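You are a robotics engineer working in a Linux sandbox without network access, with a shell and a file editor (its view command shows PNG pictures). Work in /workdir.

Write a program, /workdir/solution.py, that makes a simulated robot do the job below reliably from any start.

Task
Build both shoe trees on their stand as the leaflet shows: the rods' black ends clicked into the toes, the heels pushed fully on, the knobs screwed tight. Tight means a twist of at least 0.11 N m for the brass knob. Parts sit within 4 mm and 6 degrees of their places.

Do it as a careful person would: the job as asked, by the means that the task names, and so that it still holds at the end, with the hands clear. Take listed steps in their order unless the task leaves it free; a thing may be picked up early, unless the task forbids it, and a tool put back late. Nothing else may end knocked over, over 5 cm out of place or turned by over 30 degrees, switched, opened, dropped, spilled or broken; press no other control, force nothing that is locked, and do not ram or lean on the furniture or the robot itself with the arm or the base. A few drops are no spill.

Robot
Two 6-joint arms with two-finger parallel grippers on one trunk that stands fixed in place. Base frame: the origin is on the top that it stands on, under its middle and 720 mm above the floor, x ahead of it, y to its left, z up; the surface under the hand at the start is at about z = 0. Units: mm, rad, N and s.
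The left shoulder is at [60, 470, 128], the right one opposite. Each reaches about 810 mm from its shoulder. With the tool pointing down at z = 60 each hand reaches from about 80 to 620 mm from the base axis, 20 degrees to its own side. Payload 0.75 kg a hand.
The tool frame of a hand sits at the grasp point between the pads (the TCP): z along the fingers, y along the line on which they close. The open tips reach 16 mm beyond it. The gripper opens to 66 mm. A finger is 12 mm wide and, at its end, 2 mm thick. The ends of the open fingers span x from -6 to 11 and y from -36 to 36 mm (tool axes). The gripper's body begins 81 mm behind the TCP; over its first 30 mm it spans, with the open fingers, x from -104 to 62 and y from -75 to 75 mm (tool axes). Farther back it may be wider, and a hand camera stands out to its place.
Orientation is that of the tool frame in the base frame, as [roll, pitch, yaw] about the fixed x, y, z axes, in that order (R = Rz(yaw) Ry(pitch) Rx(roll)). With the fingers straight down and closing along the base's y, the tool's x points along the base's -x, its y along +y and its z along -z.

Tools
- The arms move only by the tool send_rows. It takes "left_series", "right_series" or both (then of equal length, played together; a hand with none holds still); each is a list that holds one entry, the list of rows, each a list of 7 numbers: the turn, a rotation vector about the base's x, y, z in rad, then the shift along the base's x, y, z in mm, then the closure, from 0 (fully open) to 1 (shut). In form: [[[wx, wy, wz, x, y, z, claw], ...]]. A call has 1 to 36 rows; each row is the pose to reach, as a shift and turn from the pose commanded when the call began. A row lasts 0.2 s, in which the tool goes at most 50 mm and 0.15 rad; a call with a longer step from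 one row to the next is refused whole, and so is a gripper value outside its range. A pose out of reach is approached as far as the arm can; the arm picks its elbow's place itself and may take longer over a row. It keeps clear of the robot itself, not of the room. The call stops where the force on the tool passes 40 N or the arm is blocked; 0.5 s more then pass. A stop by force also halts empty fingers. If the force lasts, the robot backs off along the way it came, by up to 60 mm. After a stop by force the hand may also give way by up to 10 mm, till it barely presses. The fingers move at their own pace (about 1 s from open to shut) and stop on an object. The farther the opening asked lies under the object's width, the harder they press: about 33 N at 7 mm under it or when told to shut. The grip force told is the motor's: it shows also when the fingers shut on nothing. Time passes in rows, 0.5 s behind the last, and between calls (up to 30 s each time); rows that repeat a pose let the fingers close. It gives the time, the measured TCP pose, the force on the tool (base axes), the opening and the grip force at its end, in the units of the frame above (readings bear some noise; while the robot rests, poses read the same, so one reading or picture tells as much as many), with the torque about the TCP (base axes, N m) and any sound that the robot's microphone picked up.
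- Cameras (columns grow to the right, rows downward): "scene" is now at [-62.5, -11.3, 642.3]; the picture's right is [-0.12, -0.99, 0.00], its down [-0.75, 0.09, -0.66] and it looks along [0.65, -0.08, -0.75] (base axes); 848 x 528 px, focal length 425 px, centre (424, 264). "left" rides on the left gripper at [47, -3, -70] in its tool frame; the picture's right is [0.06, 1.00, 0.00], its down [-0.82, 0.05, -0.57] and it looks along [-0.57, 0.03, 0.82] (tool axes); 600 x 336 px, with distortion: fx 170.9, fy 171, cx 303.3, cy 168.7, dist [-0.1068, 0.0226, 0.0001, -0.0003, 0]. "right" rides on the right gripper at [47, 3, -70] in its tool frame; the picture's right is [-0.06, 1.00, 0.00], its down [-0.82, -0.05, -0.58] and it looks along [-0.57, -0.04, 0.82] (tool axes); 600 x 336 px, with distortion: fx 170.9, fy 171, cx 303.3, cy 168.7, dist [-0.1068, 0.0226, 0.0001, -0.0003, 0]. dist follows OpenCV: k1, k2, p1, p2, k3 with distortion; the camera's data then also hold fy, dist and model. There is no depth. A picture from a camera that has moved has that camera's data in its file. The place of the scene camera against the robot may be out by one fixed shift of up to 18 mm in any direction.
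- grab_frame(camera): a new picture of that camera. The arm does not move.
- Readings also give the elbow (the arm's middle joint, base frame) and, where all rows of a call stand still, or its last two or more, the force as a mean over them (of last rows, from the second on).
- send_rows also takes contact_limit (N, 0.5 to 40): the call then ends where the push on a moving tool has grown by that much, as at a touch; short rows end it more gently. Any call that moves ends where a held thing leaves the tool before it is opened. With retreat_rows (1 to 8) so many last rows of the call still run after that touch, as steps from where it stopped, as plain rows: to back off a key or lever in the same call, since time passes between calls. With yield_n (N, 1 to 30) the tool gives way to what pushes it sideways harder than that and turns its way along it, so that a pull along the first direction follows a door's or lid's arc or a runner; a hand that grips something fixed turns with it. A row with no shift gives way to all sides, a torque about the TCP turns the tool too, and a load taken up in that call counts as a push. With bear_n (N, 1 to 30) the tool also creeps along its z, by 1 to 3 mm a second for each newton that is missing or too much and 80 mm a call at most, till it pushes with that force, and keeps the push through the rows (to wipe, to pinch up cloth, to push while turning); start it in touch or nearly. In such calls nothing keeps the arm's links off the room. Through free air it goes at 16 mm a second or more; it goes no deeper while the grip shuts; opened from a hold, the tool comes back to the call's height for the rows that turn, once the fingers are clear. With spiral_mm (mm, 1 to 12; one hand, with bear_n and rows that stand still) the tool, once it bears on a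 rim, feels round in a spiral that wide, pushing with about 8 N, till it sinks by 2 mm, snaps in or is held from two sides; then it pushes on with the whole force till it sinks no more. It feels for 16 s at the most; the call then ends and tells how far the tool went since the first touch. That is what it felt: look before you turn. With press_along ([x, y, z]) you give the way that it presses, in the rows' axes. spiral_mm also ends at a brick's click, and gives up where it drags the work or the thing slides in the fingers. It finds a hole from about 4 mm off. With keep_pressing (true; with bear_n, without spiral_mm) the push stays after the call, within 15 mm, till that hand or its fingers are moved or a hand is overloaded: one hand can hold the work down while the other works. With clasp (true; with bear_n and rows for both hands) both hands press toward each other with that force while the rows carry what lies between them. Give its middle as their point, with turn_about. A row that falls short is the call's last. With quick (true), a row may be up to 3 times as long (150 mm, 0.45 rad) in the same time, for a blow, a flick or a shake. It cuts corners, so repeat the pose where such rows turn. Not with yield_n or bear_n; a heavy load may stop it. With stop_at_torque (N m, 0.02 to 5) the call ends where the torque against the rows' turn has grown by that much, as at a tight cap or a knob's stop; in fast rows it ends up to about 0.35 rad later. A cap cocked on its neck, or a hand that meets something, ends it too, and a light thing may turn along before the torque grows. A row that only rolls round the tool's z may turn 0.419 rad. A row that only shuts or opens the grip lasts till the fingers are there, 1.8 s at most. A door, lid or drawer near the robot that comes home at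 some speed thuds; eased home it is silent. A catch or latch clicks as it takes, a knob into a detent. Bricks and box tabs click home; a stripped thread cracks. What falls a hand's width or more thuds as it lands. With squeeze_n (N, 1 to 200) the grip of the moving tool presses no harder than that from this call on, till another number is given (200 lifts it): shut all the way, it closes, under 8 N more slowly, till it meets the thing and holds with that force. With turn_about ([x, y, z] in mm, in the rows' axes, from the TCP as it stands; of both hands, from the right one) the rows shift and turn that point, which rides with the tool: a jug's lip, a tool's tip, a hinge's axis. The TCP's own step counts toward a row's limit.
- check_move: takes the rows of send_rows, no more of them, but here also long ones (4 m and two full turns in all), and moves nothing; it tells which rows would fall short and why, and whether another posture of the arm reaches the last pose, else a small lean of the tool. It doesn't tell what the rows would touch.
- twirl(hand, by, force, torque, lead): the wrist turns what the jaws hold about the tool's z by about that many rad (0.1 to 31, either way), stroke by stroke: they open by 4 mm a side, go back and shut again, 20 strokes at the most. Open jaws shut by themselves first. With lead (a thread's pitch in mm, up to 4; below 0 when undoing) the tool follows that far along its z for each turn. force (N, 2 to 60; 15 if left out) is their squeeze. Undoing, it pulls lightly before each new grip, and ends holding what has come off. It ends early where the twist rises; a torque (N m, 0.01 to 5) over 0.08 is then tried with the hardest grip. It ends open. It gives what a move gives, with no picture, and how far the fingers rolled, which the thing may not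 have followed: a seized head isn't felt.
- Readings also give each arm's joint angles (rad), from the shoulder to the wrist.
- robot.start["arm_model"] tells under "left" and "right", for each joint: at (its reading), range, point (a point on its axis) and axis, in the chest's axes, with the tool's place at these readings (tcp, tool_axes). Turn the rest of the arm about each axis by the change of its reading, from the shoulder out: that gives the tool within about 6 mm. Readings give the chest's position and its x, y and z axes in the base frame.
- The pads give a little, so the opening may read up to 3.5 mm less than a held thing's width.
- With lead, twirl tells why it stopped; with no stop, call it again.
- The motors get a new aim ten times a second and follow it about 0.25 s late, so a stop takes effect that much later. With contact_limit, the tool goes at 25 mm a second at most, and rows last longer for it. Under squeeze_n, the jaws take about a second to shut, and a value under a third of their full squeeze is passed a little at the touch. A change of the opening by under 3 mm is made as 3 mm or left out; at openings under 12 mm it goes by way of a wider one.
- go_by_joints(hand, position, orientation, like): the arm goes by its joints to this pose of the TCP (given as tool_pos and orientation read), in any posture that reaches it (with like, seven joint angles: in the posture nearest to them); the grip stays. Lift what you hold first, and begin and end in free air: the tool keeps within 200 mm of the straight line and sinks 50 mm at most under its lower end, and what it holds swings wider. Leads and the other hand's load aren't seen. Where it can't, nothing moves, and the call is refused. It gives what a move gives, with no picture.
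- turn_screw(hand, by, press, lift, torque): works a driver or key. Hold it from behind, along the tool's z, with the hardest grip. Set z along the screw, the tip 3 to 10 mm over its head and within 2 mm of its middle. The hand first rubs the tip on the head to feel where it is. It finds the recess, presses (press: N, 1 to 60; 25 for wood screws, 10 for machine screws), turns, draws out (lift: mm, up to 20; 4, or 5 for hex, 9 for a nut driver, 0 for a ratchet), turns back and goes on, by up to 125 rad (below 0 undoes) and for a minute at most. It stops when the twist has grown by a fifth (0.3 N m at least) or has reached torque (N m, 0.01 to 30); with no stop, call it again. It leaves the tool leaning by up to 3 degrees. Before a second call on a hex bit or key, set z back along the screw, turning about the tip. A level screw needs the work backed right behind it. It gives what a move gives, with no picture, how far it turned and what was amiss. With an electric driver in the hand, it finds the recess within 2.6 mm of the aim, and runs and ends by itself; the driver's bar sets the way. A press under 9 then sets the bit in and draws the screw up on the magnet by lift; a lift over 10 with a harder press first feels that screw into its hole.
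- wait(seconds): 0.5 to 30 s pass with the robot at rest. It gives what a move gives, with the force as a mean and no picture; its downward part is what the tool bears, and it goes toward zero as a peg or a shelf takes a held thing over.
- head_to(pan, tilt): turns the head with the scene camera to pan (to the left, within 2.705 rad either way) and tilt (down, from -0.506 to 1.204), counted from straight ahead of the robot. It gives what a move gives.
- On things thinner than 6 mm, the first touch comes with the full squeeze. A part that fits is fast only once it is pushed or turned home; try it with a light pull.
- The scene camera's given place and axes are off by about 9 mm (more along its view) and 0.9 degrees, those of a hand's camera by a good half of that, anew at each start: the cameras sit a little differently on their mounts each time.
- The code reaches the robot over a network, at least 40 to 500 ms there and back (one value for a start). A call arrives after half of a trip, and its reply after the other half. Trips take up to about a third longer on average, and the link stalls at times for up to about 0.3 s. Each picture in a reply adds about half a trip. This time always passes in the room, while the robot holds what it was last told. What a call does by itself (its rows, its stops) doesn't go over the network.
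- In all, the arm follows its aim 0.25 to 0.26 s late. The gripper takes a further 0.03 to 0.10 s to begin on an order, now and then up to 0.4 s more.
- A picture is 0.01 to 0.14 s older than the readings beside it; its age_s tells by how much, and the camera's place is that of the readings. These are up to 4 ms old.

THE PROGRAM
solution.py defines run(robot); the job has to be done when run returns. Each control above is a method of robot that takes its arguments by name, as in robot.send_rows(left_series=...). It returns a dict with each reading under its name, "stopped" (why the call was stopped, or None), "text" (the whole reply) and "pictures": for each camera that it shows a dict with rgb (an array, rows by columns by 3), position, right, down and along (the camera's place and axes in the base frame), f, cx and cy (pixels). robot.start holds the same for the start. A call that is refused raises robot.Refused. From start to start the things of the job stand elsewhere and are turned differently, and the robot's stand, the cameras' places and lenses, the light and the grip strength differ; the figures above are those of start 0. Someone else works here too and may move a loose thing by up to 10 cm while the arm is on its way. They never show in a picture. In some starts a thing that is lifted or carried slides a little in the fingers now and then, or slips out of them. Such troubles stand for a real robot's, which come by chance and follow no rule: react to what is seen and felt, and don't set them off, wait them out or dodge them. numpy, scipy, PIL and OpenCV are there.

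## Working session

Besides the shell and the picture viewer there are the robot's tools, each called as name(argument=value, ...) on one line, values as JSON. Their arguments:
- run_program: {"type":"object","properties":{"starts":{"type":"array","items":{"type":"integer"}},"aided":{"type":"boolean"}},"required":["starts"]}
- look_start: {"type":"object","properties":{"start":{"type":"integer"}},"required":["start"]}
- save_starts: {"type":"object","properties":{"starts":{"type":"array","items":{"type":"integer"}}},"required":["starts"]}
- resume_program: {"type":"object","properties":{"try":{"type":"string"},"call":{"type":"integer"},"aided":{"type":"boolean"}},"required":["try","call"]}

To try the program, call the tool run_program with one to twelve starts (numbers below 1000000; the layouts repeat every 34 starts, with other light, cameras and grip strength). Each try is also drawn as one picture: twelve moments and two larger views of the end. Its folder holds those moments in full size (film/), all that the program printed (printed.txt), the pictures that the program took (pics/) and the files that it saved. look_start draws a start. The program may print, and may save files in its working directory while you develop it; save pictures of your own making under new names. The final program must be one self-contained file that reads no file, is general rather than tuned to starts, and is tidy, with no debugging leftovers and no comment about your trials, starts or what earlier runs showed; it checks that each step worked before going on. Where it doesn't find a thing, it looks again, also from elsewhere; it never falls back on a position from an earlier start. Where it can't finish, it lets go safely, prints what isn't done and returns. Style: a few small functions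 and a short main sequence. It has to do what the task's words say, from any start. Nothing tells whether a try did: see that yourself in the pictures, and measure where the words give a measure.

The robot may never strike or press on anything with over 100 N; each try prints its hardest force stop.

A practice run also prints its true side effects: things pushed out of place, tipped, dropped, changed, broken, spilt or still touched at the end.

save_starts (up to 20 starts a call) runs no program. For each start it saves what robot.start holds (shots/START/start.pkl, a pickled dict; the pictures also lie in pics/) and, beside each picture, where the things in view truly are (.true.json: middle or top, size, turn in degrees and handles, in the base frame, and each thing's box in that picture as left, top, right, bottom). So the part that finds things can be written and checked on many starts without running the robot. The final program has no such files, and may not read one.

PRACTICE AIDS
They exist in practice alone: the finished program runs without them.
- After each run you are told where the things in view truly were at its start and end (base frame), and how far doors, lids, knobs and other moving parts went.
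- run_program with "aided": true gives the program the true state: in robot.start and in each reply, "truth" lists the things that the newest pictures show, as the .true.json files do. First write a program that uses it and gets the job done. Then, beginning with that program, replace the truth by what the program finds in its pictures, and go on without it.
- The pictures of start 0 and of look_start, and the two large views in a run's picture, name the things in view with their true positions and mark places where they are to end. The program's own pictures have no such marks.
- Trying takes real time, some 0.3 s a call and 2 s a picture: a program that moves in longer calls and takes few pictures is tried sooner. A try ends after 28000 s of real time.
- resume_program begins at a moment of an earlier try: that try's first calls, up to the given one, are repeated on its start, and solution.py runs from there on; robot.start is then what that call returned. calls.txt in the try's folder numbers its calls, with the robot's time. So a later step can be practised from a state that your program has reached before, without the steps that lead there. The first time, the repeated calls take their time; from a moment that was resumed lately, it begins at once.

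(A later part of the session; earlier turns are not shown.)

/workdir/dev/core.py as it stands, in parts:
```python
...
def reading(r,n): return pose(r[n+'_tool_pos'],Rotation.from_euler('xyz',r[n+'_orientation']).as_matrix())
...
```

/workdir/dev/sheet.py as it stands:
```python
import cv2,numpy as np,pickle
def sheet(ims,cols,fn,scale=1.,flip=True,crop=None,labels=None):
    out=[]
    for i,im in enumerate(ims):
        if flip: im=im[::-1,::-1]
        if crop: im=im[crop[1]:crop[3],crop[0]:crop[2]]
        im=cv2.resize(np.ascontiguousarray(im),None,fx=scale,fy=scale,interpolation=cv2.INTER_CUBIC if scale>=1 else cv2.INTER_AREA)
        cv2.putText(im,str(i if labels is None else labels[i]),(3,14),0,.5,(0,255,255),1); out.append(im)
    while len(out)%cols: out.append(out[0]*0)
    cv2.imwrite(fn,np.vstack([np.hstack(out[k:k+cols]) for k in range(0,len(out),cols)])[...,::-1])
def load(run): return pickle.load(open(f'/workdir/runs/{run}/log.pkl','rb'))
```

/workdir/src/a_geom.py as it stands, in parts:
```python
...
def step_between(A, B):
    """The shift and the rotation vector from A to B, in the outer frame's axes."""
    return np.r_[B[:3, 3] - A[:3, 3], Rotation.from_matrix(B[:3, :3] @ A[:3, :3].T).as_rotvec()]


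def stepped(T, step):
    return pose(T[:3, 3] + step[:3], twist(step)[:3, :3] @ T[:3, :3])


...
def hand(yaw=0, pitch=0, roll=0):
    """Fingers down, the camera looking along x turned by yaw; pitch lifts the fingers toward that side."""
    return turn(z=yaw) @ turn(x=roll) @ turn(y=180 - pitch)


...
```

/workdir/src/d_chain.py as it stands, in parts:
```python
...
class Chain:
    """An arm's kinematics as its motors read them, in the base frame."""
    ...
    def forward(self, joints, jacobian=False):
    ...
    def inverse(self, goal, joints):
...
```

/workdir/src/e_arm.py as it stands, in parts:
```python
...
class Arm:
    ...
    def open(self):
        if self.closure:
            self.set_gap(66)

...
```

```bash
cd /workdir/dev; cat > t26.py <<'E'
from core import *
np.set_printoptions(precision=1,suppress=True,linewidth=200)
S=pickle.load(open(glob.glob(f'/workdir/runs/{sys.argv[1]}/sends.pkl')[0],'rb')); a,b=int(sys.argv[2]),int(sys.argv[3])
st=pickle.load(open('/workdir/shots/6/start.pkl','rb')); ch=Chain(st['arm_model']['right'],st['chest position'])
for s in S:
    if a<=s['call']<=b and s['arm']=='right':
        print(s['call'],'n%2d'%s['n'],'q6 %4.0f'%(s['q'][5]*57.3),'pos',ch.forward(s['q'])[:3,3],'dq',1000*(s['q']-s['q0'])[:5],'da',1000*(s['aim']-s['a0'])[:5],'a-q-l',1000*(s['aim']-s['q']-s['lag0']),'gap',s['gap'],'Mz',s['M'][2])
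E
python t26.py 019_start6 250 302
```

```text
250 n 5 q6 -159 pos [ 293.4 -155.9   97.5] dq [  3.6  12.3  15.    0.4 -20. ] da [  6.9  14.2  16.3  -6.1 -25.5] a-q-l [  1.2  21.1   9.4  -3.6 -10.6   0. ] gap 45.4 Mz 0.01
251 n 2 q6 -159 pos [ 294.5 -157.2   95. ] dq [ -4.7  -0.1   9.2   0.8 -12.6] da [ -7.1 -18.1   8.6   3.2 -13.5] a-q-l [-0.2  0.1  7.5 -0.8 -8.2 -0.2] gap 45.4 Mz 0.02
252 n 2 q6 -159 pos [ 293.5 -156.5   95. ] dq [ 5.9 -0.2  0.4 -5.8 -0.3] da [ 7.6 -0.1  0.5 -3.5 -2.3] a-q-l [-0.1  0.2  7.3  1.5 -8.1  0.8] gap 45.4 Mz 0.02
253 n 2 q6 -159 pos [ 294.6 -154.8   94.7] dq [ -3.2   0.5   0.3   7.5 -10.9] da [-7.7 -0.2 -7.1  9.  -2.5] a-q-l [-2.8 -0.4 -0.3  0.   2.3 -0.9] gap 45.4 Mz 0.01
254 n 2 q6 -159 pos [ 294.2 -156.4   94.8] dq [-0.1 -0.9  0.9 -3.2  6.4] da [ 2.9  0.4  0.3 -7.6 13.8] a-q-l [ 0.1  0.8 -0.9 -2.7  5.8 -0.1] gap 45.4 Mz 0.03
255 n 2 q6 -159 pos [ 294.2 -156.6   94.8] dq [-0.3 -0.5  0.7  0.  -0.2] da [0. 0. 0. 0. 0.] a-q-l [ 0.4  1.3 -1.5 -2.9  5.3  0.2] gap 20.5 Mz 0.01
257 n41 q6  160 pos [ 293.3 -156.7   94.6] dq [-2.4  4.3 -5.5  9.2 11.2] da [0. 0. 0. 0. 0.] a-q-l [  2.8  -3.    3.9 -12.   -5.9  17.2] gap 20.3 Mz 0.11
259 n 2 q6  160 pos [ 292.9 -157.    94.6] dq [-3.5 -3.7  4.4  1.6 -2.9] da [0. 0. 0. 0. 0.] a-q-l [  2.5  -3.    3.8 -12.3  -8.1  14.1] gap 36.5 Mz 0.0
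261 n41 q6 -159 pos [ 293.7 -156.1   94.1] dq [  5.5   0.9   0.7 -12.6  -7.3] da [0. 0. 0. 0. 0.] a-q-l [-2.9 -3.8  3.2  0.3 -0.8 -7.3] gap 36.5 Mz -0.01
262 n 3 q6 -159 pos [ 293.6 -156.9   93.8] dq [-1.4  1.3 -0.7  0.9  4.4] da [ -2.8  21.  -14.6   6.1  10.7] a-q-l [ -4.3  15.9 -10.7   5.4   5.4  -8.8] gap 36.5 Mz 0.0
263 n 2 q6 -160 pos [ 294.2 -156.7   95.2] dq [-2.8 -1.2 -3.5  4.1  3.1] da [ -0.9 -15.8  -2.6   1.4  -4.9] a-q-l [-1.5  1.2 -7.1  1.4 -3.1  2.7] gap 36.5 Mz 0.0
264 n 2 q6 -160 pos [ 294.6 -156.2   95.6] dq [-2.6  0.9 -2.8  5.5  1.1] da [0. 0. 0. 0. 0.] a-q-l [ 0.3  0.3 -4.2 -3.2 -4.1  6.4] gap 20.3 Mz 0.06
266 n41 q6  159 pos [ 296.  -153.2   97.7] dq [ -1.7   4.3 -13.7   7.6   4.8] da [0. 0. 0. 0. 0.] a-q-l [  2.   -3.9   9.5 -10.8  -8.9  11. ] gap 19.8 Mz 0.03
268 n 2 q6  160 pos [ 295.8 -153.2   97.6] dq [-4.  -3.1  5.1  2.3 -4.9] da [0. 0. 0. 0. 0.] a-q-l [  1.6  -3.7   8.8 -10.8  -8.5   8.5] gap 35.8 Mz 0.01
270 n41 q6 -160 pos [ 296.5 -153.2   96.9] dq [  3.1   1.1   1.  -10.2  -4.1] da [0. 0. 0. 0. 0.] a-q-l [-1.6 -4.7  7.7 -0.6 -4.4 -0.4] gap 35.8 Mz 0.02
271 n 3 q6 -160 pos [ 294.2 -155.8   95.5] dq [-0.1 -5.9 13.4  1.8 -2.8] da [  6.9 -15.7  13.8  -6.9  -3.6] a-q-l [  5.4 -14.7   8.2  -9.4  -5.2  11.5] gap 35.8 Mz -0.03
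272 n 2 q6 -160 pos [ 294.1 -156.5   94.2] dq [  4.2  -0.6   5.7 -10.7  -5.7] da [ 1.3 15.5  2.2 -3.6 -2.5] a-q-l [ 1.2  0.6  4.   1.3 -1.6  3. ] gap 35.8 Mz -0.02
273 n 2 q6 -160 pos [ 294.  -156.8   94. ] dq [-0.2 -0.6  1.6 -0.  -1. ] da [0. 0. 0. 0. 0.] a-q-l [ 2.5  1.2  4.  -1.1 -2.3  2.9] gap 20.3 Mz 0.03
275 n41 q6  160 pos [ 293.3 -156.1   92.9] dq [-1.1  4.7 -2.7  8.1  2.9] da [0. 0. 0. 0. 0.] a-q-l [ 3.6 -3.4  6.8 -9.2 -5.2  9.3] gap 20.3 Mz 0.0
277 n 2 q6  160 pos [ 293.3 -156.1   92.9] dq [-3.4 -2.6  3.8  0.3 -2.9] da [0. 0. 0. 0. 0.] a-q-l [ 3.4 -4.   7.6 -8.8 -6.4  6. ] gap 36.5 Mz 0.01
279 n41 q6 -159 pos [ 292.9 -155.7   92. ] dq [  8.3  -0.3   4.  -15.   -6.6] da [0. 0. 0. 0. 0.] a-q-l [ -4.8  -3.7   3.6   6.1   0.2 -13.3] gap 36.5 Mz 0.0
280 n 3 q6 -159 pos [ 293.4 -156.5   95.2] dq [-5.3 -4.  -6.   6.7 11.8] da [ -7.  -14.7 -17.2   8.4  12.7] a-q-l [ -6.5 -14.4  -7.6   7.8   1.2  -8.8] gap 36.5 Mz 0.02
281 n 2 q6 -160 pos [ 294.3 -156.7   95.6] dq [-5.  -0.7 -0.6  6.1 -0.9] da [ -1.9  15.3  15.6   2.7 -13.7] a-q-l [-1.4  0.7  9.   1.7 -9.7 -2.3] gap 36.5 Mz -0.02
282 n 2 q6 -159 pos [ 294.1 -155.1   95.6] dq [ 2.7  0.3 -0.4  0.1 -5.2] da [ 6.9 -0.7  2.1 -2.4 -4.1] a-q-l [ 1.8 -0.2 10.3 -0.1 -5.7 -1.8] gap 36.5 Mz 0.01
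283 n 2 q6 -160 pos [ 294.  -157.5   93.1] dq [-3.  -0.7 10.  -1.  -5.9] da [-6.7  0.2  1.5 -4.3  5. ] a-q-l [-1.2  0.6 -0.1 -3.4  5.9  1.5] gap 36.5 Mz -0.01
284 n 2 q6 -160 pos [ 293.3 -157.    93.7] dq [ 1.9  0.3 -2.6  0.8  4.2] da [  7.   -0.6 -17.    3.1   2.6] a-q-l [  3.   -0.3 -10.5  -0.8   4.2  -0.5] gap 36.5 Mz 0.0
285 n 2 q6 -160 pos [ 294.1 -156.    94.8] dq [ 0.3 -0.6 -3.1 -0.9 -1.3] da [-3.   0.3 -2.4  0.8 -4.4] a-q-l [-0.3  0.7 -7.8  0.9  1.3  1.4] gap 36.5 Mz 0.03
286 n 2 q6 -160 pos [ 294.6 -154.7   95.3] dq [ 0.7  0.7 -2.8  0.5 -2.3] da [0. 0. 0. 0. 0.] a-q-l [-0.9 -0.  -4.5  0.3  3.7  0.9] gap 20.6 Mz 0.01
288 n41 q6  160 pos [ 297.1 -150.5   96.1] dq [ -5.4  13.5 -22.2  14.7   8.6] da [0. 0. 0. 0. 0.] a-q-l [  4.5 -13.4  17.7 -14.3  -4.9  14.1] gap 19.4 Mz 0.03
290 n 2 q6  160 pos [ 297.1 -150.5   96.1] dq [-3.  -1.3  3.4  1.2 -4.2] da [0. 0. 0. 0. 0.] a-q-l [  4.5 -13.4  17.7 -14.3  -4.9  12.1] gap 36.5 Mz -0.02
292 n41 q6 -159 pos [ 296.6 -151.4   93.9] dq [  6.8   0.2   7.8 -15.8  -7.3] da [0. 0. 0. 0. 0.] a-q-l [ -2.3 -13.6   9.9   1.5   2.4 -12.9] gap 36.5 Mz -0.07
293 n 4 q6 -160 pos [ 294.8 -154.8   96.1] dq [ -3.8 -15.4  13.9   5.2  -0.4] da [ -3.  -13.7  10.5   1.8   9. ] a-q-l [ -1.5 -12.    6.5  -2.   11.8  -3.1] gap 36.5 Mz -0.08
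294 n 2 q6 -159 pos [ 294.2 -155.8   95.9] dq [ 3.7 -0.3  1.2 -8.4  4.1] da [ 7.  15.2  4.9 -9.6 -6.9] a-q-l [ 0.8  0.2 10.5  0.4 -4.1 -2. ] gap 36.5 Mz -0.05
295 n 2 q6 -159 pos [ 294.1 -155.9   95.8] dq [-0.3  0.9 -0.9  0.8  1.9] da [-7.3 -0.2  2.3  8.  -4.9] a-q-l [ -4.9  -0.9  11.7   5.7 -11.   -2.4] gap 36.5 Mz 0.05
296 n 2 q6 -159 pos [ 294.3 -155.6   95.5] dq [-1.5 -0.5  1.7  3.3 -4.5] da [-1.1  0.9  1.4  1.5 -2.7] a-q-l [-3.4  0.5  8.8  2.4 -4.8  0.8] gap 36.5 Mz 0.08
297 n 2 q6 -159 pos [ 294.5 -155.    95.3] dq [-1.5 -0.1  0.8  4.3 -4.3] da [ 3.2 -0.5  1.7 -2.7 -1.1] a-q-l [ 1.5  0.1  8.7 -4.3 -1.4 -0.8] gap 36.5 Mz 0.0
298 n 2 q6 -159 pos [ 294.3 -156.6   94.8] dq [  2.7   0.3   1.4 -10.    4.9] da [ 2.6 -0.1  1.1 -3.5 10.6] a-q-l [ 1.4 -0.4  7.4  2.2  2.6 -7.3] gap 36.5 Mz -0.04
299 n 2 q6 -160 pos [ 294.  -156.9   94.7] dq [-0.7 -0.3  0.8  1.8  0.9] da [0. 0. 0. 0. 0.] a-q-l [ 3.1 -0.1  6.4 -3.   2.7  4. ] gap 21.4 Mz -0.01
301 n41 q6  159 pos [ 292.1 -158.    94.1] dq [-2.2  2.1 -0.9  9.9 11.2] da [0. 0. 0. 0. 0.] a-q-l [  5.3  -2.3   7.3 -12.9  -8.5  20.1] gap 21.4 Mz 0.08
```

```bash
cd /workdir/dev; cat > t27.py <<'E'
from core import *
np.set_printoptions(precision=1,suppress=True,linewidth=200)
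o=[]
for n in range(34):
    st=pickle.load(open(f'/workdir/shots/{n}/start.pkl','rb'))
    o.append([1000*step_between(hand(0),reading(st,a))[3:] for a in ('left','right')])
o=np.array(o); print('start orient mean',o.mean(0),'sd',o.std(0))
for run in ('015_start0','015_start6','015_start25'):
  S=pickle.load(open(f'/workdir/runs/{run}/sends.pkl','rb')); st=pickle.load(open(f'/workdir/shots/{run[9:]}/start.pkl','rb'))
  for name in ('left','right'):
    ch=Chain(st['arm_model'][name],st['chest position']); C=hand(0)@np.eye(4); C[:3,3]=st[name+'_tool_pos']; rows=[]; synced=0
    for s in S:
        if s['arm']!=name: continue
        if 'commanded pose is now' in s['text'] or 'stopped' in s['text']:
            C=ch.forward(s['q']); synced+=1; continue
        C=stepped(C,step_between(ch.forward(s['a0']),ch.forward(s['aim'])))
        qc=ch.inverse(C,s['aim'])
        if s['n']>8 and abs(s['gap']-33)>20:
            T=ch.forward(s['q']); rows.append(np.r_[synced,norm((T[:3,3]-ch.shoulder)[:2]),s['q'][5]*57.3,1000*(qc-s['q'])])
    rows=np.array(rows)
    for sy in np.unique(rows[:,0]):
        r=rows[rows[:,0]==sy]
        if len(r)<12: continue
        for lo,hi in ((-180,-60),(-60,60),(60,180)):
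            k=(r[:,2]>=lo)&(r[:,2]<hi)
            if k.sum()>3: print(run,name,'sync',int(sy),'q6',lo,'n',k.sum(),'reach %.0f'%r[k,1].mean(),'mean',r[k,3:].mean(0),'sd',r[k,3:].std(0),'pitch %.1f sd %.1f'%((r[k,4]+r[k,5]+r[k,7]).mean(),(r[k,4]+r[k,5]+r[k,7]).std()))
E
python t27.py
```

```text
start orient mean [[  8.    7.3  -1. ]
 [-10.    7.6   1.2]] sd [[1.9 1.  0.9]
 [3.5 1.8 1. ]]
015_start0 left sync 0 q6 -180 n 9 reach 462 mean [ 13.6  30.   18.2  -3.6 -20.  -14.7] sd [11.2 53.2 13.2 15.2  8.3 13.8] pitch 28.2 sd 65.9
015_start0 left sync 0 q6 -60 n 130 reach 359 mean [ -27.2   51.9  154.6   80.6 -105.   -32.3] sd [26.3 53.3 82.8 34.2 38.7 35.2] pitch 101.5 sd 47.4
015_start0 left sync 0 q6 60 n 11 reach 271 mean [  22.9 -108.7  321.2   59.8 -362.8   23.9] sd [  8.1  34.5  98.1  17.7 110.    7.6] pitch -150.3 sd 46.4
015_start0 right sync 0 q6 -60 n 15 reach 433 mean [  3.6  -6.9  11.5 -10.1 -24.2   7.5] sd [ 2.7 15.1 10.5 10.5  8.3 13. ] pitch -19.6 sd 11.8
015_start0 right sync 2 q6 -180 n 13 reach 249 mean [ -9.3 -23.9  11.9  11.5  -7.5 -10.2] sd [ 5.6 10.   4.   5.5  5.1  5.8] pitch -19.4 sd 9.8
015_start0 right sync 2 q6 -60 n 68 reach 324 mean [ -3.2 -21.   11.2   7.5 -15.    0.6] sd [ 5.1 13.3  7.7  2.9  4.5  5.7] pitch -24.9 sd 6.0
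015_start0 right sync 2 q6 60 n 10 reach 239 mean [ 16.3  -1.7  -1.6 -10.   -8.8  20.9] sd [1.9 1.2 1.4 1.  1.5 2.6] pitch -12.1 sd 1.2
015_start6 left sync 0 q6 -180 n 6 reach 495 mean [  2.3 -19.4  14.6   7.1 -29.3 -10.4] sd [ 2.8 13.4 12.2 11.   6.8  9.1] pitch -34.1 sd 14.6
015_start6 left sync 0 q6 -60 n 178 reach 326 mean [  4.9   3.2   8.1  -5.8 -21.    6.7] sd [ 4.3 13.7  9.9  2.4  7.1  5.8] pitch -9.8 sd 8.9
015_start6 left sync 0 q6 60 n 11 reach 278 mean [ -2.9 -12.3   9.2   6.8 -20.5   1.6] sd [2.5 3.1 4.8 2.1 3.1 3.6] pitch -23.5 sd 6.2
015_start6 right sync 0 q6 -180 n 16 reach 301 mean [  0.2  -7.   18.9  -3.5 -23.4  -0.9] sd [ 3.  13.8  5.1  4.1  3.9  3.8] pitch -11.6 sd 14.7
015_start6 right sync 0 q6 -60 n 84 reach 326 mean [ -1.2  -2.9   4.5  -2.  -13.8   3.5] sd [ 3.8 12.6 10.5  6.9  5.2  8.6] pitch -12.3 sd 5.1
015_start6 right sync 0 q6 60 n 11 reach 271 mean [ -2.8  -2.2   8.8   5.  -24.4   1.3] sd [3.1 2.5 2.3 1.5 1.8 4.3] pitch -17.7 sd 1.8
015_start25 left sync 0 q6 -180 n 9 reach 461 mean [  3.8 -16.3   6.5   6.9 -25.4  -6.9] sd [ 2.  16.  11.9  9.8  8.2  8.7] pitch -35.2 sd 14.9
015_start25 left sync 0 q6 -60 n 20 reach 445 mean [  3.2  -6.4   3.2  -7.  -17.9   8.4] sd [ 3.1 13.3 10.6  4.5  6.9  7.3] pitch -21.1 sd 10.2
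015_start25 right sync 0 q6 -180 n 6 reach 380 mean [  2.3 -15.4  11.9  -2.5 -31.4  -1.7] sd [ 3.6 16.1  6.3  6.5  2.9  5.1] pitch -34.9 sd 12.9
015_start25 right sync 0 q6 -60 n 29 reach 416 mean [  3.7  -2.2   0.4 -12.1 -17.4  11.9] sd [ 3.6 17.4 10.6 13.1  7.5 15.6] pitch -19.3 sd 12.0
```

```bash
cd /workdir; wc -l src/*.py dev/hooks.py; cat build.sh; ls runs | tail -20
```

```text
   87 src/a_geom.py
  216 src/b_models.py
  150 src/c_view.py
  101 src/d_chain.py
  224 src/e_arm.py
  177 src/f_find.py
  276 src/g_bench.py
  323 src/h_steps.py
  138 dev/hooks.py
 1692 total
#!/bin/bash
# build.sh [final | extra.py]
cd /workdir
if [ "$1" = final ]; then cat src/*.py | grep -v '# dev$' > solution.py; else cat src/*.py dev/hooks.py $1 > solution.py; fi
python -m py_compile solution.py && wc -l solution.py
010_start0
011_start0
011_start5
011_start6
012_start6
013_start0
013_start5
013_start6
014_start0
015_start0
015_start25
015_start5
015_start6
016_start11
016_start16
016_start27
016_start28
017_start6
018_start6
019_start6
```

```bash
cd /workdir; cat src/a_geom.py src/b_models.py src/c_view.py
```

```text
"""Builds two shoe trees on their stand: toes, rods, heels, knobs.

Poses are 4 x 4 matrices in the stand's frame (mm): the origin lies on the table
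under the stand's middle, y points to the toes' tips and z up. Each arm is
calibrated to that frame by fitting the stand's edges in its camera's pictures.
"""
from contextlib import suppress

import cv2
import numpy as np
from numpy.linalg import inv, norm
from scipy.spatial.transform import Rotation

cv2.setNumThreads(1)


class Failed(Exception):
    """A step could not be done."""


# ---------------------------------------------------------------- poses

def pose(position=(0, 0, 0), rotation=np.eye(3)):
    T = np.eye(4)
    T[:3, :3], T[:3, 3] = rotation, position
    return T


def shift(x=0, y=0, z=0):
    return pose((x, y, z))


def twist(step):
    """The pose for a shift and a rotation vector."""
    return pose(step[:3], cv2.Rodrigues(np.array(step[3:6], float))[0])


def turn(x=0, y=0, z=0):
    """The pose for a rotation vector in degrees."""
    return twist(np.radians([0, 0, 0, x, y, z]))


def about(point, T):
    """The motion T, done about a point."""
    return shift(*point) @ T @ inv(shift(*point))


def step_between(A, B):
    """The shift and the rotation vector from A to B, in the outer frame's axes."""
    return np.r_[B[:3, 3] - A[:3, 3], Rotation.from_matrix(B[:3, :3] @ A[:3, :3].T).as_rotvec()]


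def stepped(T, step):
    return pose(T[:3, 3] + step[:3], twist(step)[:3, :3] @ T[:3, :3])


def apply(T, points):
    return np.asarray(points, float) @ T[:3, :3].T + T[:3, 3]


def unit(vectors):
    return vectors / (norm(vectors, axis=-1, keepdims=True) + 1e-12)


def heading(T):
    """How far the pose's y axis is turned from the frame's y, in degrees."""
    return np.degrees(np.arctan2(-T[0, 1], T[1, 1]))


def lean(T):
    """The angle of the pose's z axis to the vertical, in degrees."""
    return np.degrees(np.arccos(np.clip(T[2, 2], -1, 1)))


def spread(*parts):
    """A covariance from (mm, degrees) pairs, each for three shifts and three turns."""
    sigmas = [np.broadcast_to(s, 3) * k for part in parts for s, k in zip(part, (1, np.pi / 180))]
    return np.diag(np.concatenate(sigmas) ** 2)


def hand(yaw=0, pitch=0, roll=0):
    """Fingers down, the camera looking along x turned by yaw; pitch lifts the fingers toward that side."""
    return turn(z=yaw) @ turn(x=roll) @ turn(y=180 - pitch)


FLAT = spread(((2, 2, 0.25), (0.2, 0.2, 3)))



# ---------------------------------------------------------------- shapes

# Edges are (points, directions, cues). A cue tells what is seen to the left of the direction.
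BRIGHT, DARK, WOOD, PLAIN, CEDAR, BRASS, STEEL, YELLOW = range(8)

BOARD_TOP, STAND_TOP, RECESS_FLOOR = 9, 32.6, 26.6
BOARD = np.array([(x, y, BOARD_TOP) for x, y in ((-145, -420), (145, -420), (145, 420), (-145, 420))])
RECESS = [(31.2, 14.6), (32.9, 38), (34.4, 64), (31.5, 92.6), (23, 115), (15.7, 123.5)]
WALL, LEAFLETS = -630, 158
TREES = (50, -50)
BORES = (15, -15)
TOE_BORE_HEIGHT, HEEL_BORE_HEIGHT, HEEL_HEIGHT, STUD_TOP = 20.3, 14, 44, 52
TOE_BACK, TOE_TO_HEEL = 16, 99


def line(a, b, cue, spacing=6):
    a, b = np.array(a, float), np.array(b, float)
    count = max(2, round(norm(b - a) / spacing))
    points = a + (b - a) * (np.arange(count)[:, None] + 0.5) / count
    return points, np.tile(unit(b - a), (count, 1)), np.full(count, cue)


def polyline(corners, cue, spacing=6):
    return joined(*(line(a, b, cue, spacing) for a, b in zip(corners, corners[1:])))


def joined(*edges):
    return tuple(np.concatenate(parts) for parts in zip(*edges))


def ring(middle, radius, axis, count=24):
    """Points round a frame axis, anticlockwise as seen from its positive end."""
    angles = np.arange(count) * 2 * np.pi / count
    flat = np.c_[np.zeros(count), np.cos(angles), np.sin(angles)]
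    return np.array(middle, float) + radius * np.roll(flat, axis, 1)


def turned(axis, *profile):
    """A body of revolution about a frame axis, from (place, radius) pairs."""
    return np.vstack([ring(place * np.eye(3)[axis], radius, axis) for place, radius in profile])


def domed(*sections):
    """A body with a flat underside along y, from (place, half width, height) sections."""
    arch = [(0.97, 0), *((np.cos(a) ** 0.74, 0.3 + 0.7 * np.sin(a) ** 0.94) for a in np.linspace(0, 1.57, 14))]
    return np.array([(side * u * w, y, v * h) for y, w, h in sections for u, v in arch for side in (-1, 1)])


def outline(body, eye, cue, spacing=3, without=None):
    """The silhouette of a convex body, less what overlaps another one."""
    along = unit(body.mean(0) - eye)
    right = unit(np.cross(along, np.eye(3)[np.abs(along).argmin()]))

    def flat(points):
        seen = (points - eye) @ np.array([right, np.cross(along, right), along]).T
        return np.float32(norm(body.mean(0) - eye) * seen[:, :2] / np.maximum(seen[:, 2:], 1))

    hull = cv2.convexHull(flat(body), clockwise=True, returnPoints=False)[:, 0]
    corners = body[np.r_[hull, hull[0]]]
    walked = np.r_[0, np.cumsum(norm(np.diff(flat(corners), axis=0), axis=1))]
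    stops = np.arange(spacing / 2, walked[-1], spacing)
    k = np.searchsorted(walked, stops) - 1
    a, b = corners[k], corners[k + 1]
    points = a + (b - a) * ((stops - walked[k]) / np.diff(walked)[k])[:, None]
    keep = np.ones(len(k), bool)
    if without is not None:
        other = cv2.convexHull(flat(without))
        keep = np.array([cv2.pointPolygonTest(other, point, True) < -0.5 for point in flat(points).tolist()])
    return points[keep], unit(b - a)[keep], np.full(keep.sum(), cue)


def bore(middle, radius, facing, eye, axis=1):
    """The dark mouth of a bore in a face that looks along a frame axis (facing 1) or against it (-1)."""
    points = ring(middle, radius, axis, 16)[::facing]
    edge = points, unit(np.roll(points, -1, 0) - np.roll(points, 1, 0)), np.full(len(points), DARK)
    return edge if facing * unit(eye - middle)[axis] > 0.25 else tuple(part[:0] for part in edge)


def stand_edges(eye):
    z = STAND_TOP
    edges = [line((100.3, -138, z), (100.3, 125, z), WOOD if eye[0] < 100 else BRIGHT),
             line((-100.3, 125, z), (-100.3, -138, z), WOOD if eye[0] > -100 else BRIGHT),
             line((-88, -150.3, z), (88, -150.3, z), WOOD if eye[1] > -150 else BRIGHT, 4)]
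    for a, b in zip(BOARD, np.roll(BOARD, -1, 0)):
        if np.cross(b - a, eye - a)[2] > 0:
            edges.append(line(a, b, DARK, 10))
    edges.append(line((-85, 132.5, 48), (85, 132.5, 48), BRIGHT) if eye[1] < 120 else
                 line((85, 147, 48), (-85, 147, 48), BRIGHT))
    for x in TREES:
        rim = [(x - w, y, z) for w, y in RECESS[::-1]] + [(x + w, y, z) for w, y in RECESS]
        edges.append(polyline(rim, DARK))
    return joined(*edges)


def ground(points):
    """The height of the stand, the board or the table under points."""
    x, y = np.abs(np.asarray(points).T[:2])
    return np.select([(x < 100) & (y < 150), (x < 145) & (y < 420)], [STAND_TOP, BOARD_TOP], 0)


def outside(points, body):
    """How far points lie outside the box round a body."""
    return np.maximum(np.min(body, 0) - points, points - np.max(body, 0)).max(-1)


def hand_points(gap):
    """Points on the fingers, the camera and the front of the hand, in the tool's frame."""
    sections = (16, -1.3, 8, 2), (5, -5, 10, 8), (-5, -9, 12, 13), (-25, -16, 16, 24)
    fingers = [(x, gap / 2 + y, z) for z, *xs, thickness in sections for x in xs for y in (0, thickness)]
    body = [(x, y, -81) for x in (-104, -62, -20, 20, 62) for y in (20, 75)]
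    half = np.array([*fingers, (64, 25, -58), (80, 25, -77), *body])
    return np.vstack([half, half * (1, -1, 1)])


def finger_rim(side, gap):
    """A finger's outline as its camera sees it, in the tool's frame: outer side, tip, inner side."""
    rim = [(15.6, 260, -25), (15.6, 23.5, -25), (12.1, 13, -5), (8.5, 2, 16), (7.5, 0, 16), (-1.3, 0, 16),
           (-20.9, 5.3, -40), (-33, 8.6, -75), (-33, 260, -75)]
    return (np.array(rim) + (0, gap / 2 + 0.15, 0)) * (1, side, 1)


def finger_edges(gap):
    rims = [finger_rim(side, gap)[2:7][::side] for side in (-1, 1)]
    return joined(*(polyline(rim, DARK, 2.5) for rim in rims))


class Toe:
    """Its frame: the middle of the back face's lower edge, y to the tip."""
    name, cue = 'toe', CEDAR
    middle, rests, width, opening = np.array([0, 48, 19]), [np.eye(4)], 63, 66
    grips = [shift(0, 24, 14) @ hand(-90 * side, pitch * side) @ shift(-3, 0, -16)
             for side in (1, -1) for pitch in (20, 35, 5, -15)]
    body = domed((0.6, 28.9, 54.7), (24, 31.3, 49.8), (49, 32.9, 41.8), (75, 30.3, 32),
                 (97.5, 23, 25.8), (109.5, 12.5, 19.9), (115, 4.5, 16.5))

    @classmethod
    def edges(cls, eye):
        return joined(outline(cls.body, eye, CEDAR), *(bore((x, 0, TOE_BORE_HEIGHT), 3.8, -1, eye) for x in BORES))


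class SeatedToe(Toe):
    """The recess hides its foot."""

    @classmethod
    def edges(cls, eye):
        edges = Toe.edges(eye)
        return [values[edges[0][:, 2] > 8] for values in edges]


class Rod:
    """Its frame: the shoulder between the steel and the black end, y to the black end."""
    name, cue = 'rod', STEEL
    middle, rests, width, opening = np.array([0, -44, 0]), [np.eye(4)], 10, 28
    grips = [shift(y=-50) @ hand(90, 15) @ shift(-3, 0, depth - 16) for depth in (8, 3.3)]
    steel = turned(1, (-96, 3.7), (-95, 4.6), (0, 4.6))
    tip = turned(1, (0, 3.5), (19.5, 3.5), (20, 3))
    body = np.vstack([steel, tip])

    @classmethod
    def edges(cls, eye):
        steel = outline(cls.steel, eye, STEEL, 0.7, cls.tip)
        keep = (steel[0][:, 1] < -94.9) | (np.arange(len(steel[0])) % 6 == 0)
        return joined([part[keep] for part in steel], outline(cls.tip, eye, DARK, 1.5, cls.steel))

    @classmethod
    def tip_edges(cls, eye):
        return outline(cls.tip, eye, PLAIN, 0.8, cls.steel)


class RoddedToe(Toe):
    """A seated toe with its two rods."""

    @classmethod
    def edges(cls, eye):
        rods = [outline(Rod.steel + (x, 1.5, TOE_BORE_HEIGHT), eye, STEEL, 2) for x in BORES]
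        edges = joined(outline(cls.body, eye, CEDAR), *rods)
        return [values[edges[0][:, 2] > 8] for values in edges]


class Heel:
    """Its frame: the middle of its underside, y to the face with the bores."""
    name, cue = 'heel', CEDAR
    middle, rests, width, opening = np.array([0, 2, 22]), [np.eye(4)], 52, 66
    grips = [shift(0, 8 * (yaw % 180 > 0), 22) @ hand(yaw, pitch) @ shift(-3, 0, -16)
             for pitch in sorted(range(-40, 50, 10), key=abs) for yaw in (90, -90, 0, 180)]
    plan = [(26, 26), *((26 * np.cos(a), -26 * np.sin(a)) for a in np.linspace(0, np.pi, 25)), (-26, 26)]
    body = np.array([(x, y, z) for x, y in plan for z in (0, HEEL_HEIGHT)])
    stud = turned(2, (HEEL_HEIGHT + 1, 2.4), (HEEL_HEIGHT + 7.5, 2.4))

    @classmethod
    def edges(cls, eye):
        stud = outline(cls.stud, eye, YELLOW, 2, None if eye[2] > HEEL_HEIGHT else cls.body)
        bores = (bore((x, 26, HEEL_BORE_HEIGHT), 5.6, 1, eye) for x in BORES)
        return joined(outline(cls.body, eye, CEDAR, 3, None), stud, *bores)


class Knob:
    """Its frame: the mouth of its thread, z to the top of its head."""
    name, cue = 'knob', BRASS
    middle, width, opening = np.array([0, 0, 13]), 23, 46
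    rests = [np.eye(4), turn(x=180), *(turn(z=yaw) @ turn(x=90) for yaw in range(0, 360, 24))]
    grips = [shift(z=14.5) @ hand(yaw, pitch) @ shift(-3, 0, -12.5)
             for pitch in sorted(range(-170, 190, 10), key=abs) for yaw in range(0, 360, 30)]
    grips += [shift(z=11) @ turn(y=90) @ hand(yaw, pitch) @ shift(-3, 0, -12.5)
              for pitch in range(0, 360, 15) for yaw in (90, -90)]
    screwing_grips = [shift(z=4) @ hand(yaw) @ shift(-0.5, 0, -16) for yaw in range(0, 360, 30)]
    head = turned(2, (9, 10.5), (10.5, 11.4), (19.3, 11.4), (22, 9.5))
    neck = turned(2, (0, 6.6), (9, 6.6))
    body = np.vstack([head, neck])

    @classmethod
    def edges(cls, eye):
        return joined(outline(cls.head, eye, YELLOW, 1.5, cls.neck), outline(cls.neck, eye, YELLOW, 1, cls.head),
                      bore(np.zeros(3), 2.6, -1, eye, 2))

# ---------------------------------------------------------------- pictures

def ramp(values, low, high):
    return np.clip((values - low) / (high - low), 0, 1)


class Picture:
    """A picture with its lens, its camera's pose and maps of what each pixel may be."""

    def __init__(self, data):
        axes = np.array([data['right'], data['down'], data['along']]).T
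        self.pose = pose(data['position'], Rotation.from_matrix(axes).as_matrix())
        self.focal = np.array([data['f'], data.get('fy', data['f'])])
        self.middle = np.array([data['cx'], data['cy']])
        self.dist = np.array(data.get('dist', np.zeros(5)))[:2]
        rgb = cv2.GaussianBlur(data['rgb'].astype(np.float32), (0, 0), 0.6)
        self.rgb = rgb * self.white_balance(rgb)
        self.maps = self.materials(cv2.GaussianBlur(self.rgb, (0, 0), 0.7))
        self.free = np.ones(rgb.shape[:2], np.uint8)

    @staticmethod
    def white_balance(rgb):
        pixels = rgb[::4, ::4].reshape(-1, 3)
        pixels = pixels[(pixels.mean(1) > 55) & (pixels.max(1) < 250)]
        tints = pixels / pixels.mean(1, keepdims=True)
        tint = np.ones(3)
        for width in (0.3, 0.15, 0.08):
            near = norm(tints - tint, axis=1) < width
            if near.sum() > 50:
                tint = np.median(tints[near], axis=0)
        return (1 / tint).astype(np.float32)

    @staticmethod
    def materials(rgb):
        r, g, b = np.moveaxis(rgb, 2, 0)
        total = r + g + b + 15
        wood = ramp((r - b) / total, 0.035, 0.1)
        redness = (r - 1.8 * g + 0.8 * b) / total
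        cedar = wood * ramp(redness, 0.015, 0.05) * ramp(-redness, -0.36, -0.28)
        brass = ramp((g - b) / total, 0.17, 0.25) * ramp(-redness, 0.01, 0.06)
        light = np.log(total) * 1.5
        return np.dstack([light, -light, wood, -wood, cedar, brass, light - 1.5 * wood, 4 * (g - b) / total])

    def pixels(self, points):
        """Where points given in the camera's frame are seen."""
        flat = points[..., :2] / np.maximum(points[..., 2:], 1e-3)
        r2 = np.minimum((flat ** 2).sum(-1, keepdims=True), 9)
        return flat * (1 + self.dist[0] * r2 + self.dist[1] * r2 ** 2) * self.focal + self.middle

    def project(self, points):
        return self.pixels(apply(inv(self.pose), points))

    def rays(self, pixels):
        bent = (np.asarray(pixels, float) - self.middle) / self.focal
        flat = bent
        for _ in range(20):
            r2 = (flat ** 2).sum(-1, keepdims=True)
            flat = (flat + bent / (1 + self.dist[0] * r2 + self.dist[1] * r2 ** 2)) / 2
        return unit(np.concatenate([flat, np.ones_like(r2)], -1)) @ self.pose[:3, :3].T

    def on_level(self, pixels, z):
        rays, eye = self.rays(pixels), self.pose[:3, 3]
        return eye + rays * (z - eye[2]) / np.minimum(rays[..., 2:], -1e-3)

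    @staticmethod
    def sample(image, pixels):
        grid = np.clip(pixels, -5, 2000).reshape(len(pixels), -1, 2).astype(np.float32)
        return cv2.remap(image, grid, None, cv2.INTER_LINEAR).reshape(*pixels.shape[:-1], -1)

    def sees(self, pixels):
        u, v = np.moveaxis(np.rint(np.clip(pixels, 0, 2000)).astype(int), -1, 0)
        rows, columns = self.free.shape
        inside = (u > 2) & (u < columns - 3) & (v > 2) & (v < rows - 3)
        return inside & (self.free[v * inside, u * inside] > 0)

    def hide(self, outline, margin=3):
        """Leaves what lies within an outline of pixels out of later fits."""
        outline = [np.int32(np.clip(outline, -3000, 3000))]
        cv2.fillPoly(self.free, outline, 0)
        cv2.polylines(self.free, outline, True, 0, 2 * margin + 1)

    def cover(self, part, T, margin=3):
        self.hide(cv2.convexHull(np.float32(self.project(apply(T, part.body)))), margin)

    def from_above(self, image, xs, ys, z):
        """A map of the picture laid out on a level, with x down its rows."""
        pixels = self.project(np.stack(np.broadcast_arrays(xs[:, None], ys, z), -1))
        return self.sample(np.ascontiguousarray(image), pixels)[..., 0] * self.sees(pixels)

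    def find_edges(self, pixels, normals, cues, reach):
        """Looks along each normal for the edge that has its cue on the inner side."""
        steps = np.arange(-np.ceil(reach.max()) - 3, np.ceil(reach.max()) + 3.1, 0.5)
        line = pixels[:, None] + steps[:, None] * normals[:, None]
        beside = (normals[:, ::-1] * [1.2, -1.2])[:, None]
        colour = sum(self.sample(self.rgb, line + k * beside) for k in (-1, 0, 1)) / 3
        cue = np.zeros(line.shape[:2])
        for kind in np.unique(cues):
            layer = np.ascontiguousarray(self.maps[..., kind])
            cue[cues == kind] = self.sample(layer, line[cues == kind])[..., 0]
        slope = norm(colour[:, 5:-3] - colour[:, 3:-5], axis=2)
        contrast = np.clip(cue[:, :-8] - cue[:, 8:], 0, 1)
        offsets = steps[4:-4]
        peak = (slope >= np.roll(slope, 1, 1)) & (slope >= np.roll(slope, -1, 1))
        peak &= (np.abs(offsets) <= reach[:, None]) & (contrast > 0.1) & (slope > 3)
        score = peak * contrast * np.sqrt(slope) * np.exp(-(offsets / reach[:, None]) ** 2)
        best, rows = np.clip(score.argmax(1), 1, len(offsets) - 2), np.arange(len(pixels))
        a, b, c = (slope[rows, best + k] for k in (-1, 0, 1))
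        offset = offsets[best] + 0.5 * np.clip((a - c) / (2 * (a - 2 * b + c) - 1e-9), -1, 1)
        found = pixels + offset[:, None] * normals
        return found, (score[rows, best] > 0) & self.sees(found)


class Fit:
    """Fits a model's edges to a picture.

    `place(x)` is the model's pose in the camera's frame; x has a Gaussian prior.
    `edges(eye)` gives points, directions and cues of the edges seen from `eye`.
    `share` is the part of the visible edge points that were found where the fit puts them.
    """

    def __init__(self, picture, edges, place, mean, cov, start=None):
        self.x, self.cov = np.array(mean if start is None else start, float), cov
        self.share, self.count = 0.0, 0
        prior, delta = inv(cov), np.sqrt(np.diag(cov)) * 1e-3
        for narrowing in (1, 0.6, 0.35, 0.2, 0.1, 0):
            T = place(self.x)
            points, directions, cues = edges(inv(T)[:3, 3])
            pixels = picture.pixels(apply(T, points))
            seen = picture.sees(pixels) & (apply(T, points)[:, 2] > 15)
            if seen.sum() < 6:
                return
            points, directions, cues, pixels = points[seen], directions[seen], cues[seen], pixels[seen]
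            normals = unit(picture.pixels(apply(T, points + directions)) - pixels)[:, ::-1] * [-1, 1]
            moved = [picture.pixels(apply(place(self.x + d), points)) - pixels for d in np.diag(delta)]
            J = (np.array(moved) * normals).sum(2).T / delta
            reach = np.clip(3 * np.sqrt(((J @ cov) * J).sum(1)), 2.5, 30)
            reach = np.maximum(narrowing * reach, 2.5)
            found, valid = picture.find_edges(pixels, normals, cues, reach)
            gaps, step = ((found - pixels) * normals).sum(1), np.zeros(len(mean))
            noise = 0.3 ** 2 * (1 + valid.sum() / 20)
            for width in (3, 1.5, 1, 1, 1):
                weights = valid / (1 + ((gaps - J @ step) / (width * reach / 5)) ** 2) / noise
                self.cov = inv(prior + (J.T * weights) @ J)
                step = self.cov @ (J.T @ (weights * gaps) - prior @ (self.x - mean))
            self.x = self.x + step
        good = valid & (np.abs(gaps - J @ step) < 1)
        self.share, self.count = good.mean(), int(good.sum())
        self.trace = pixels, found, good  # dev
```

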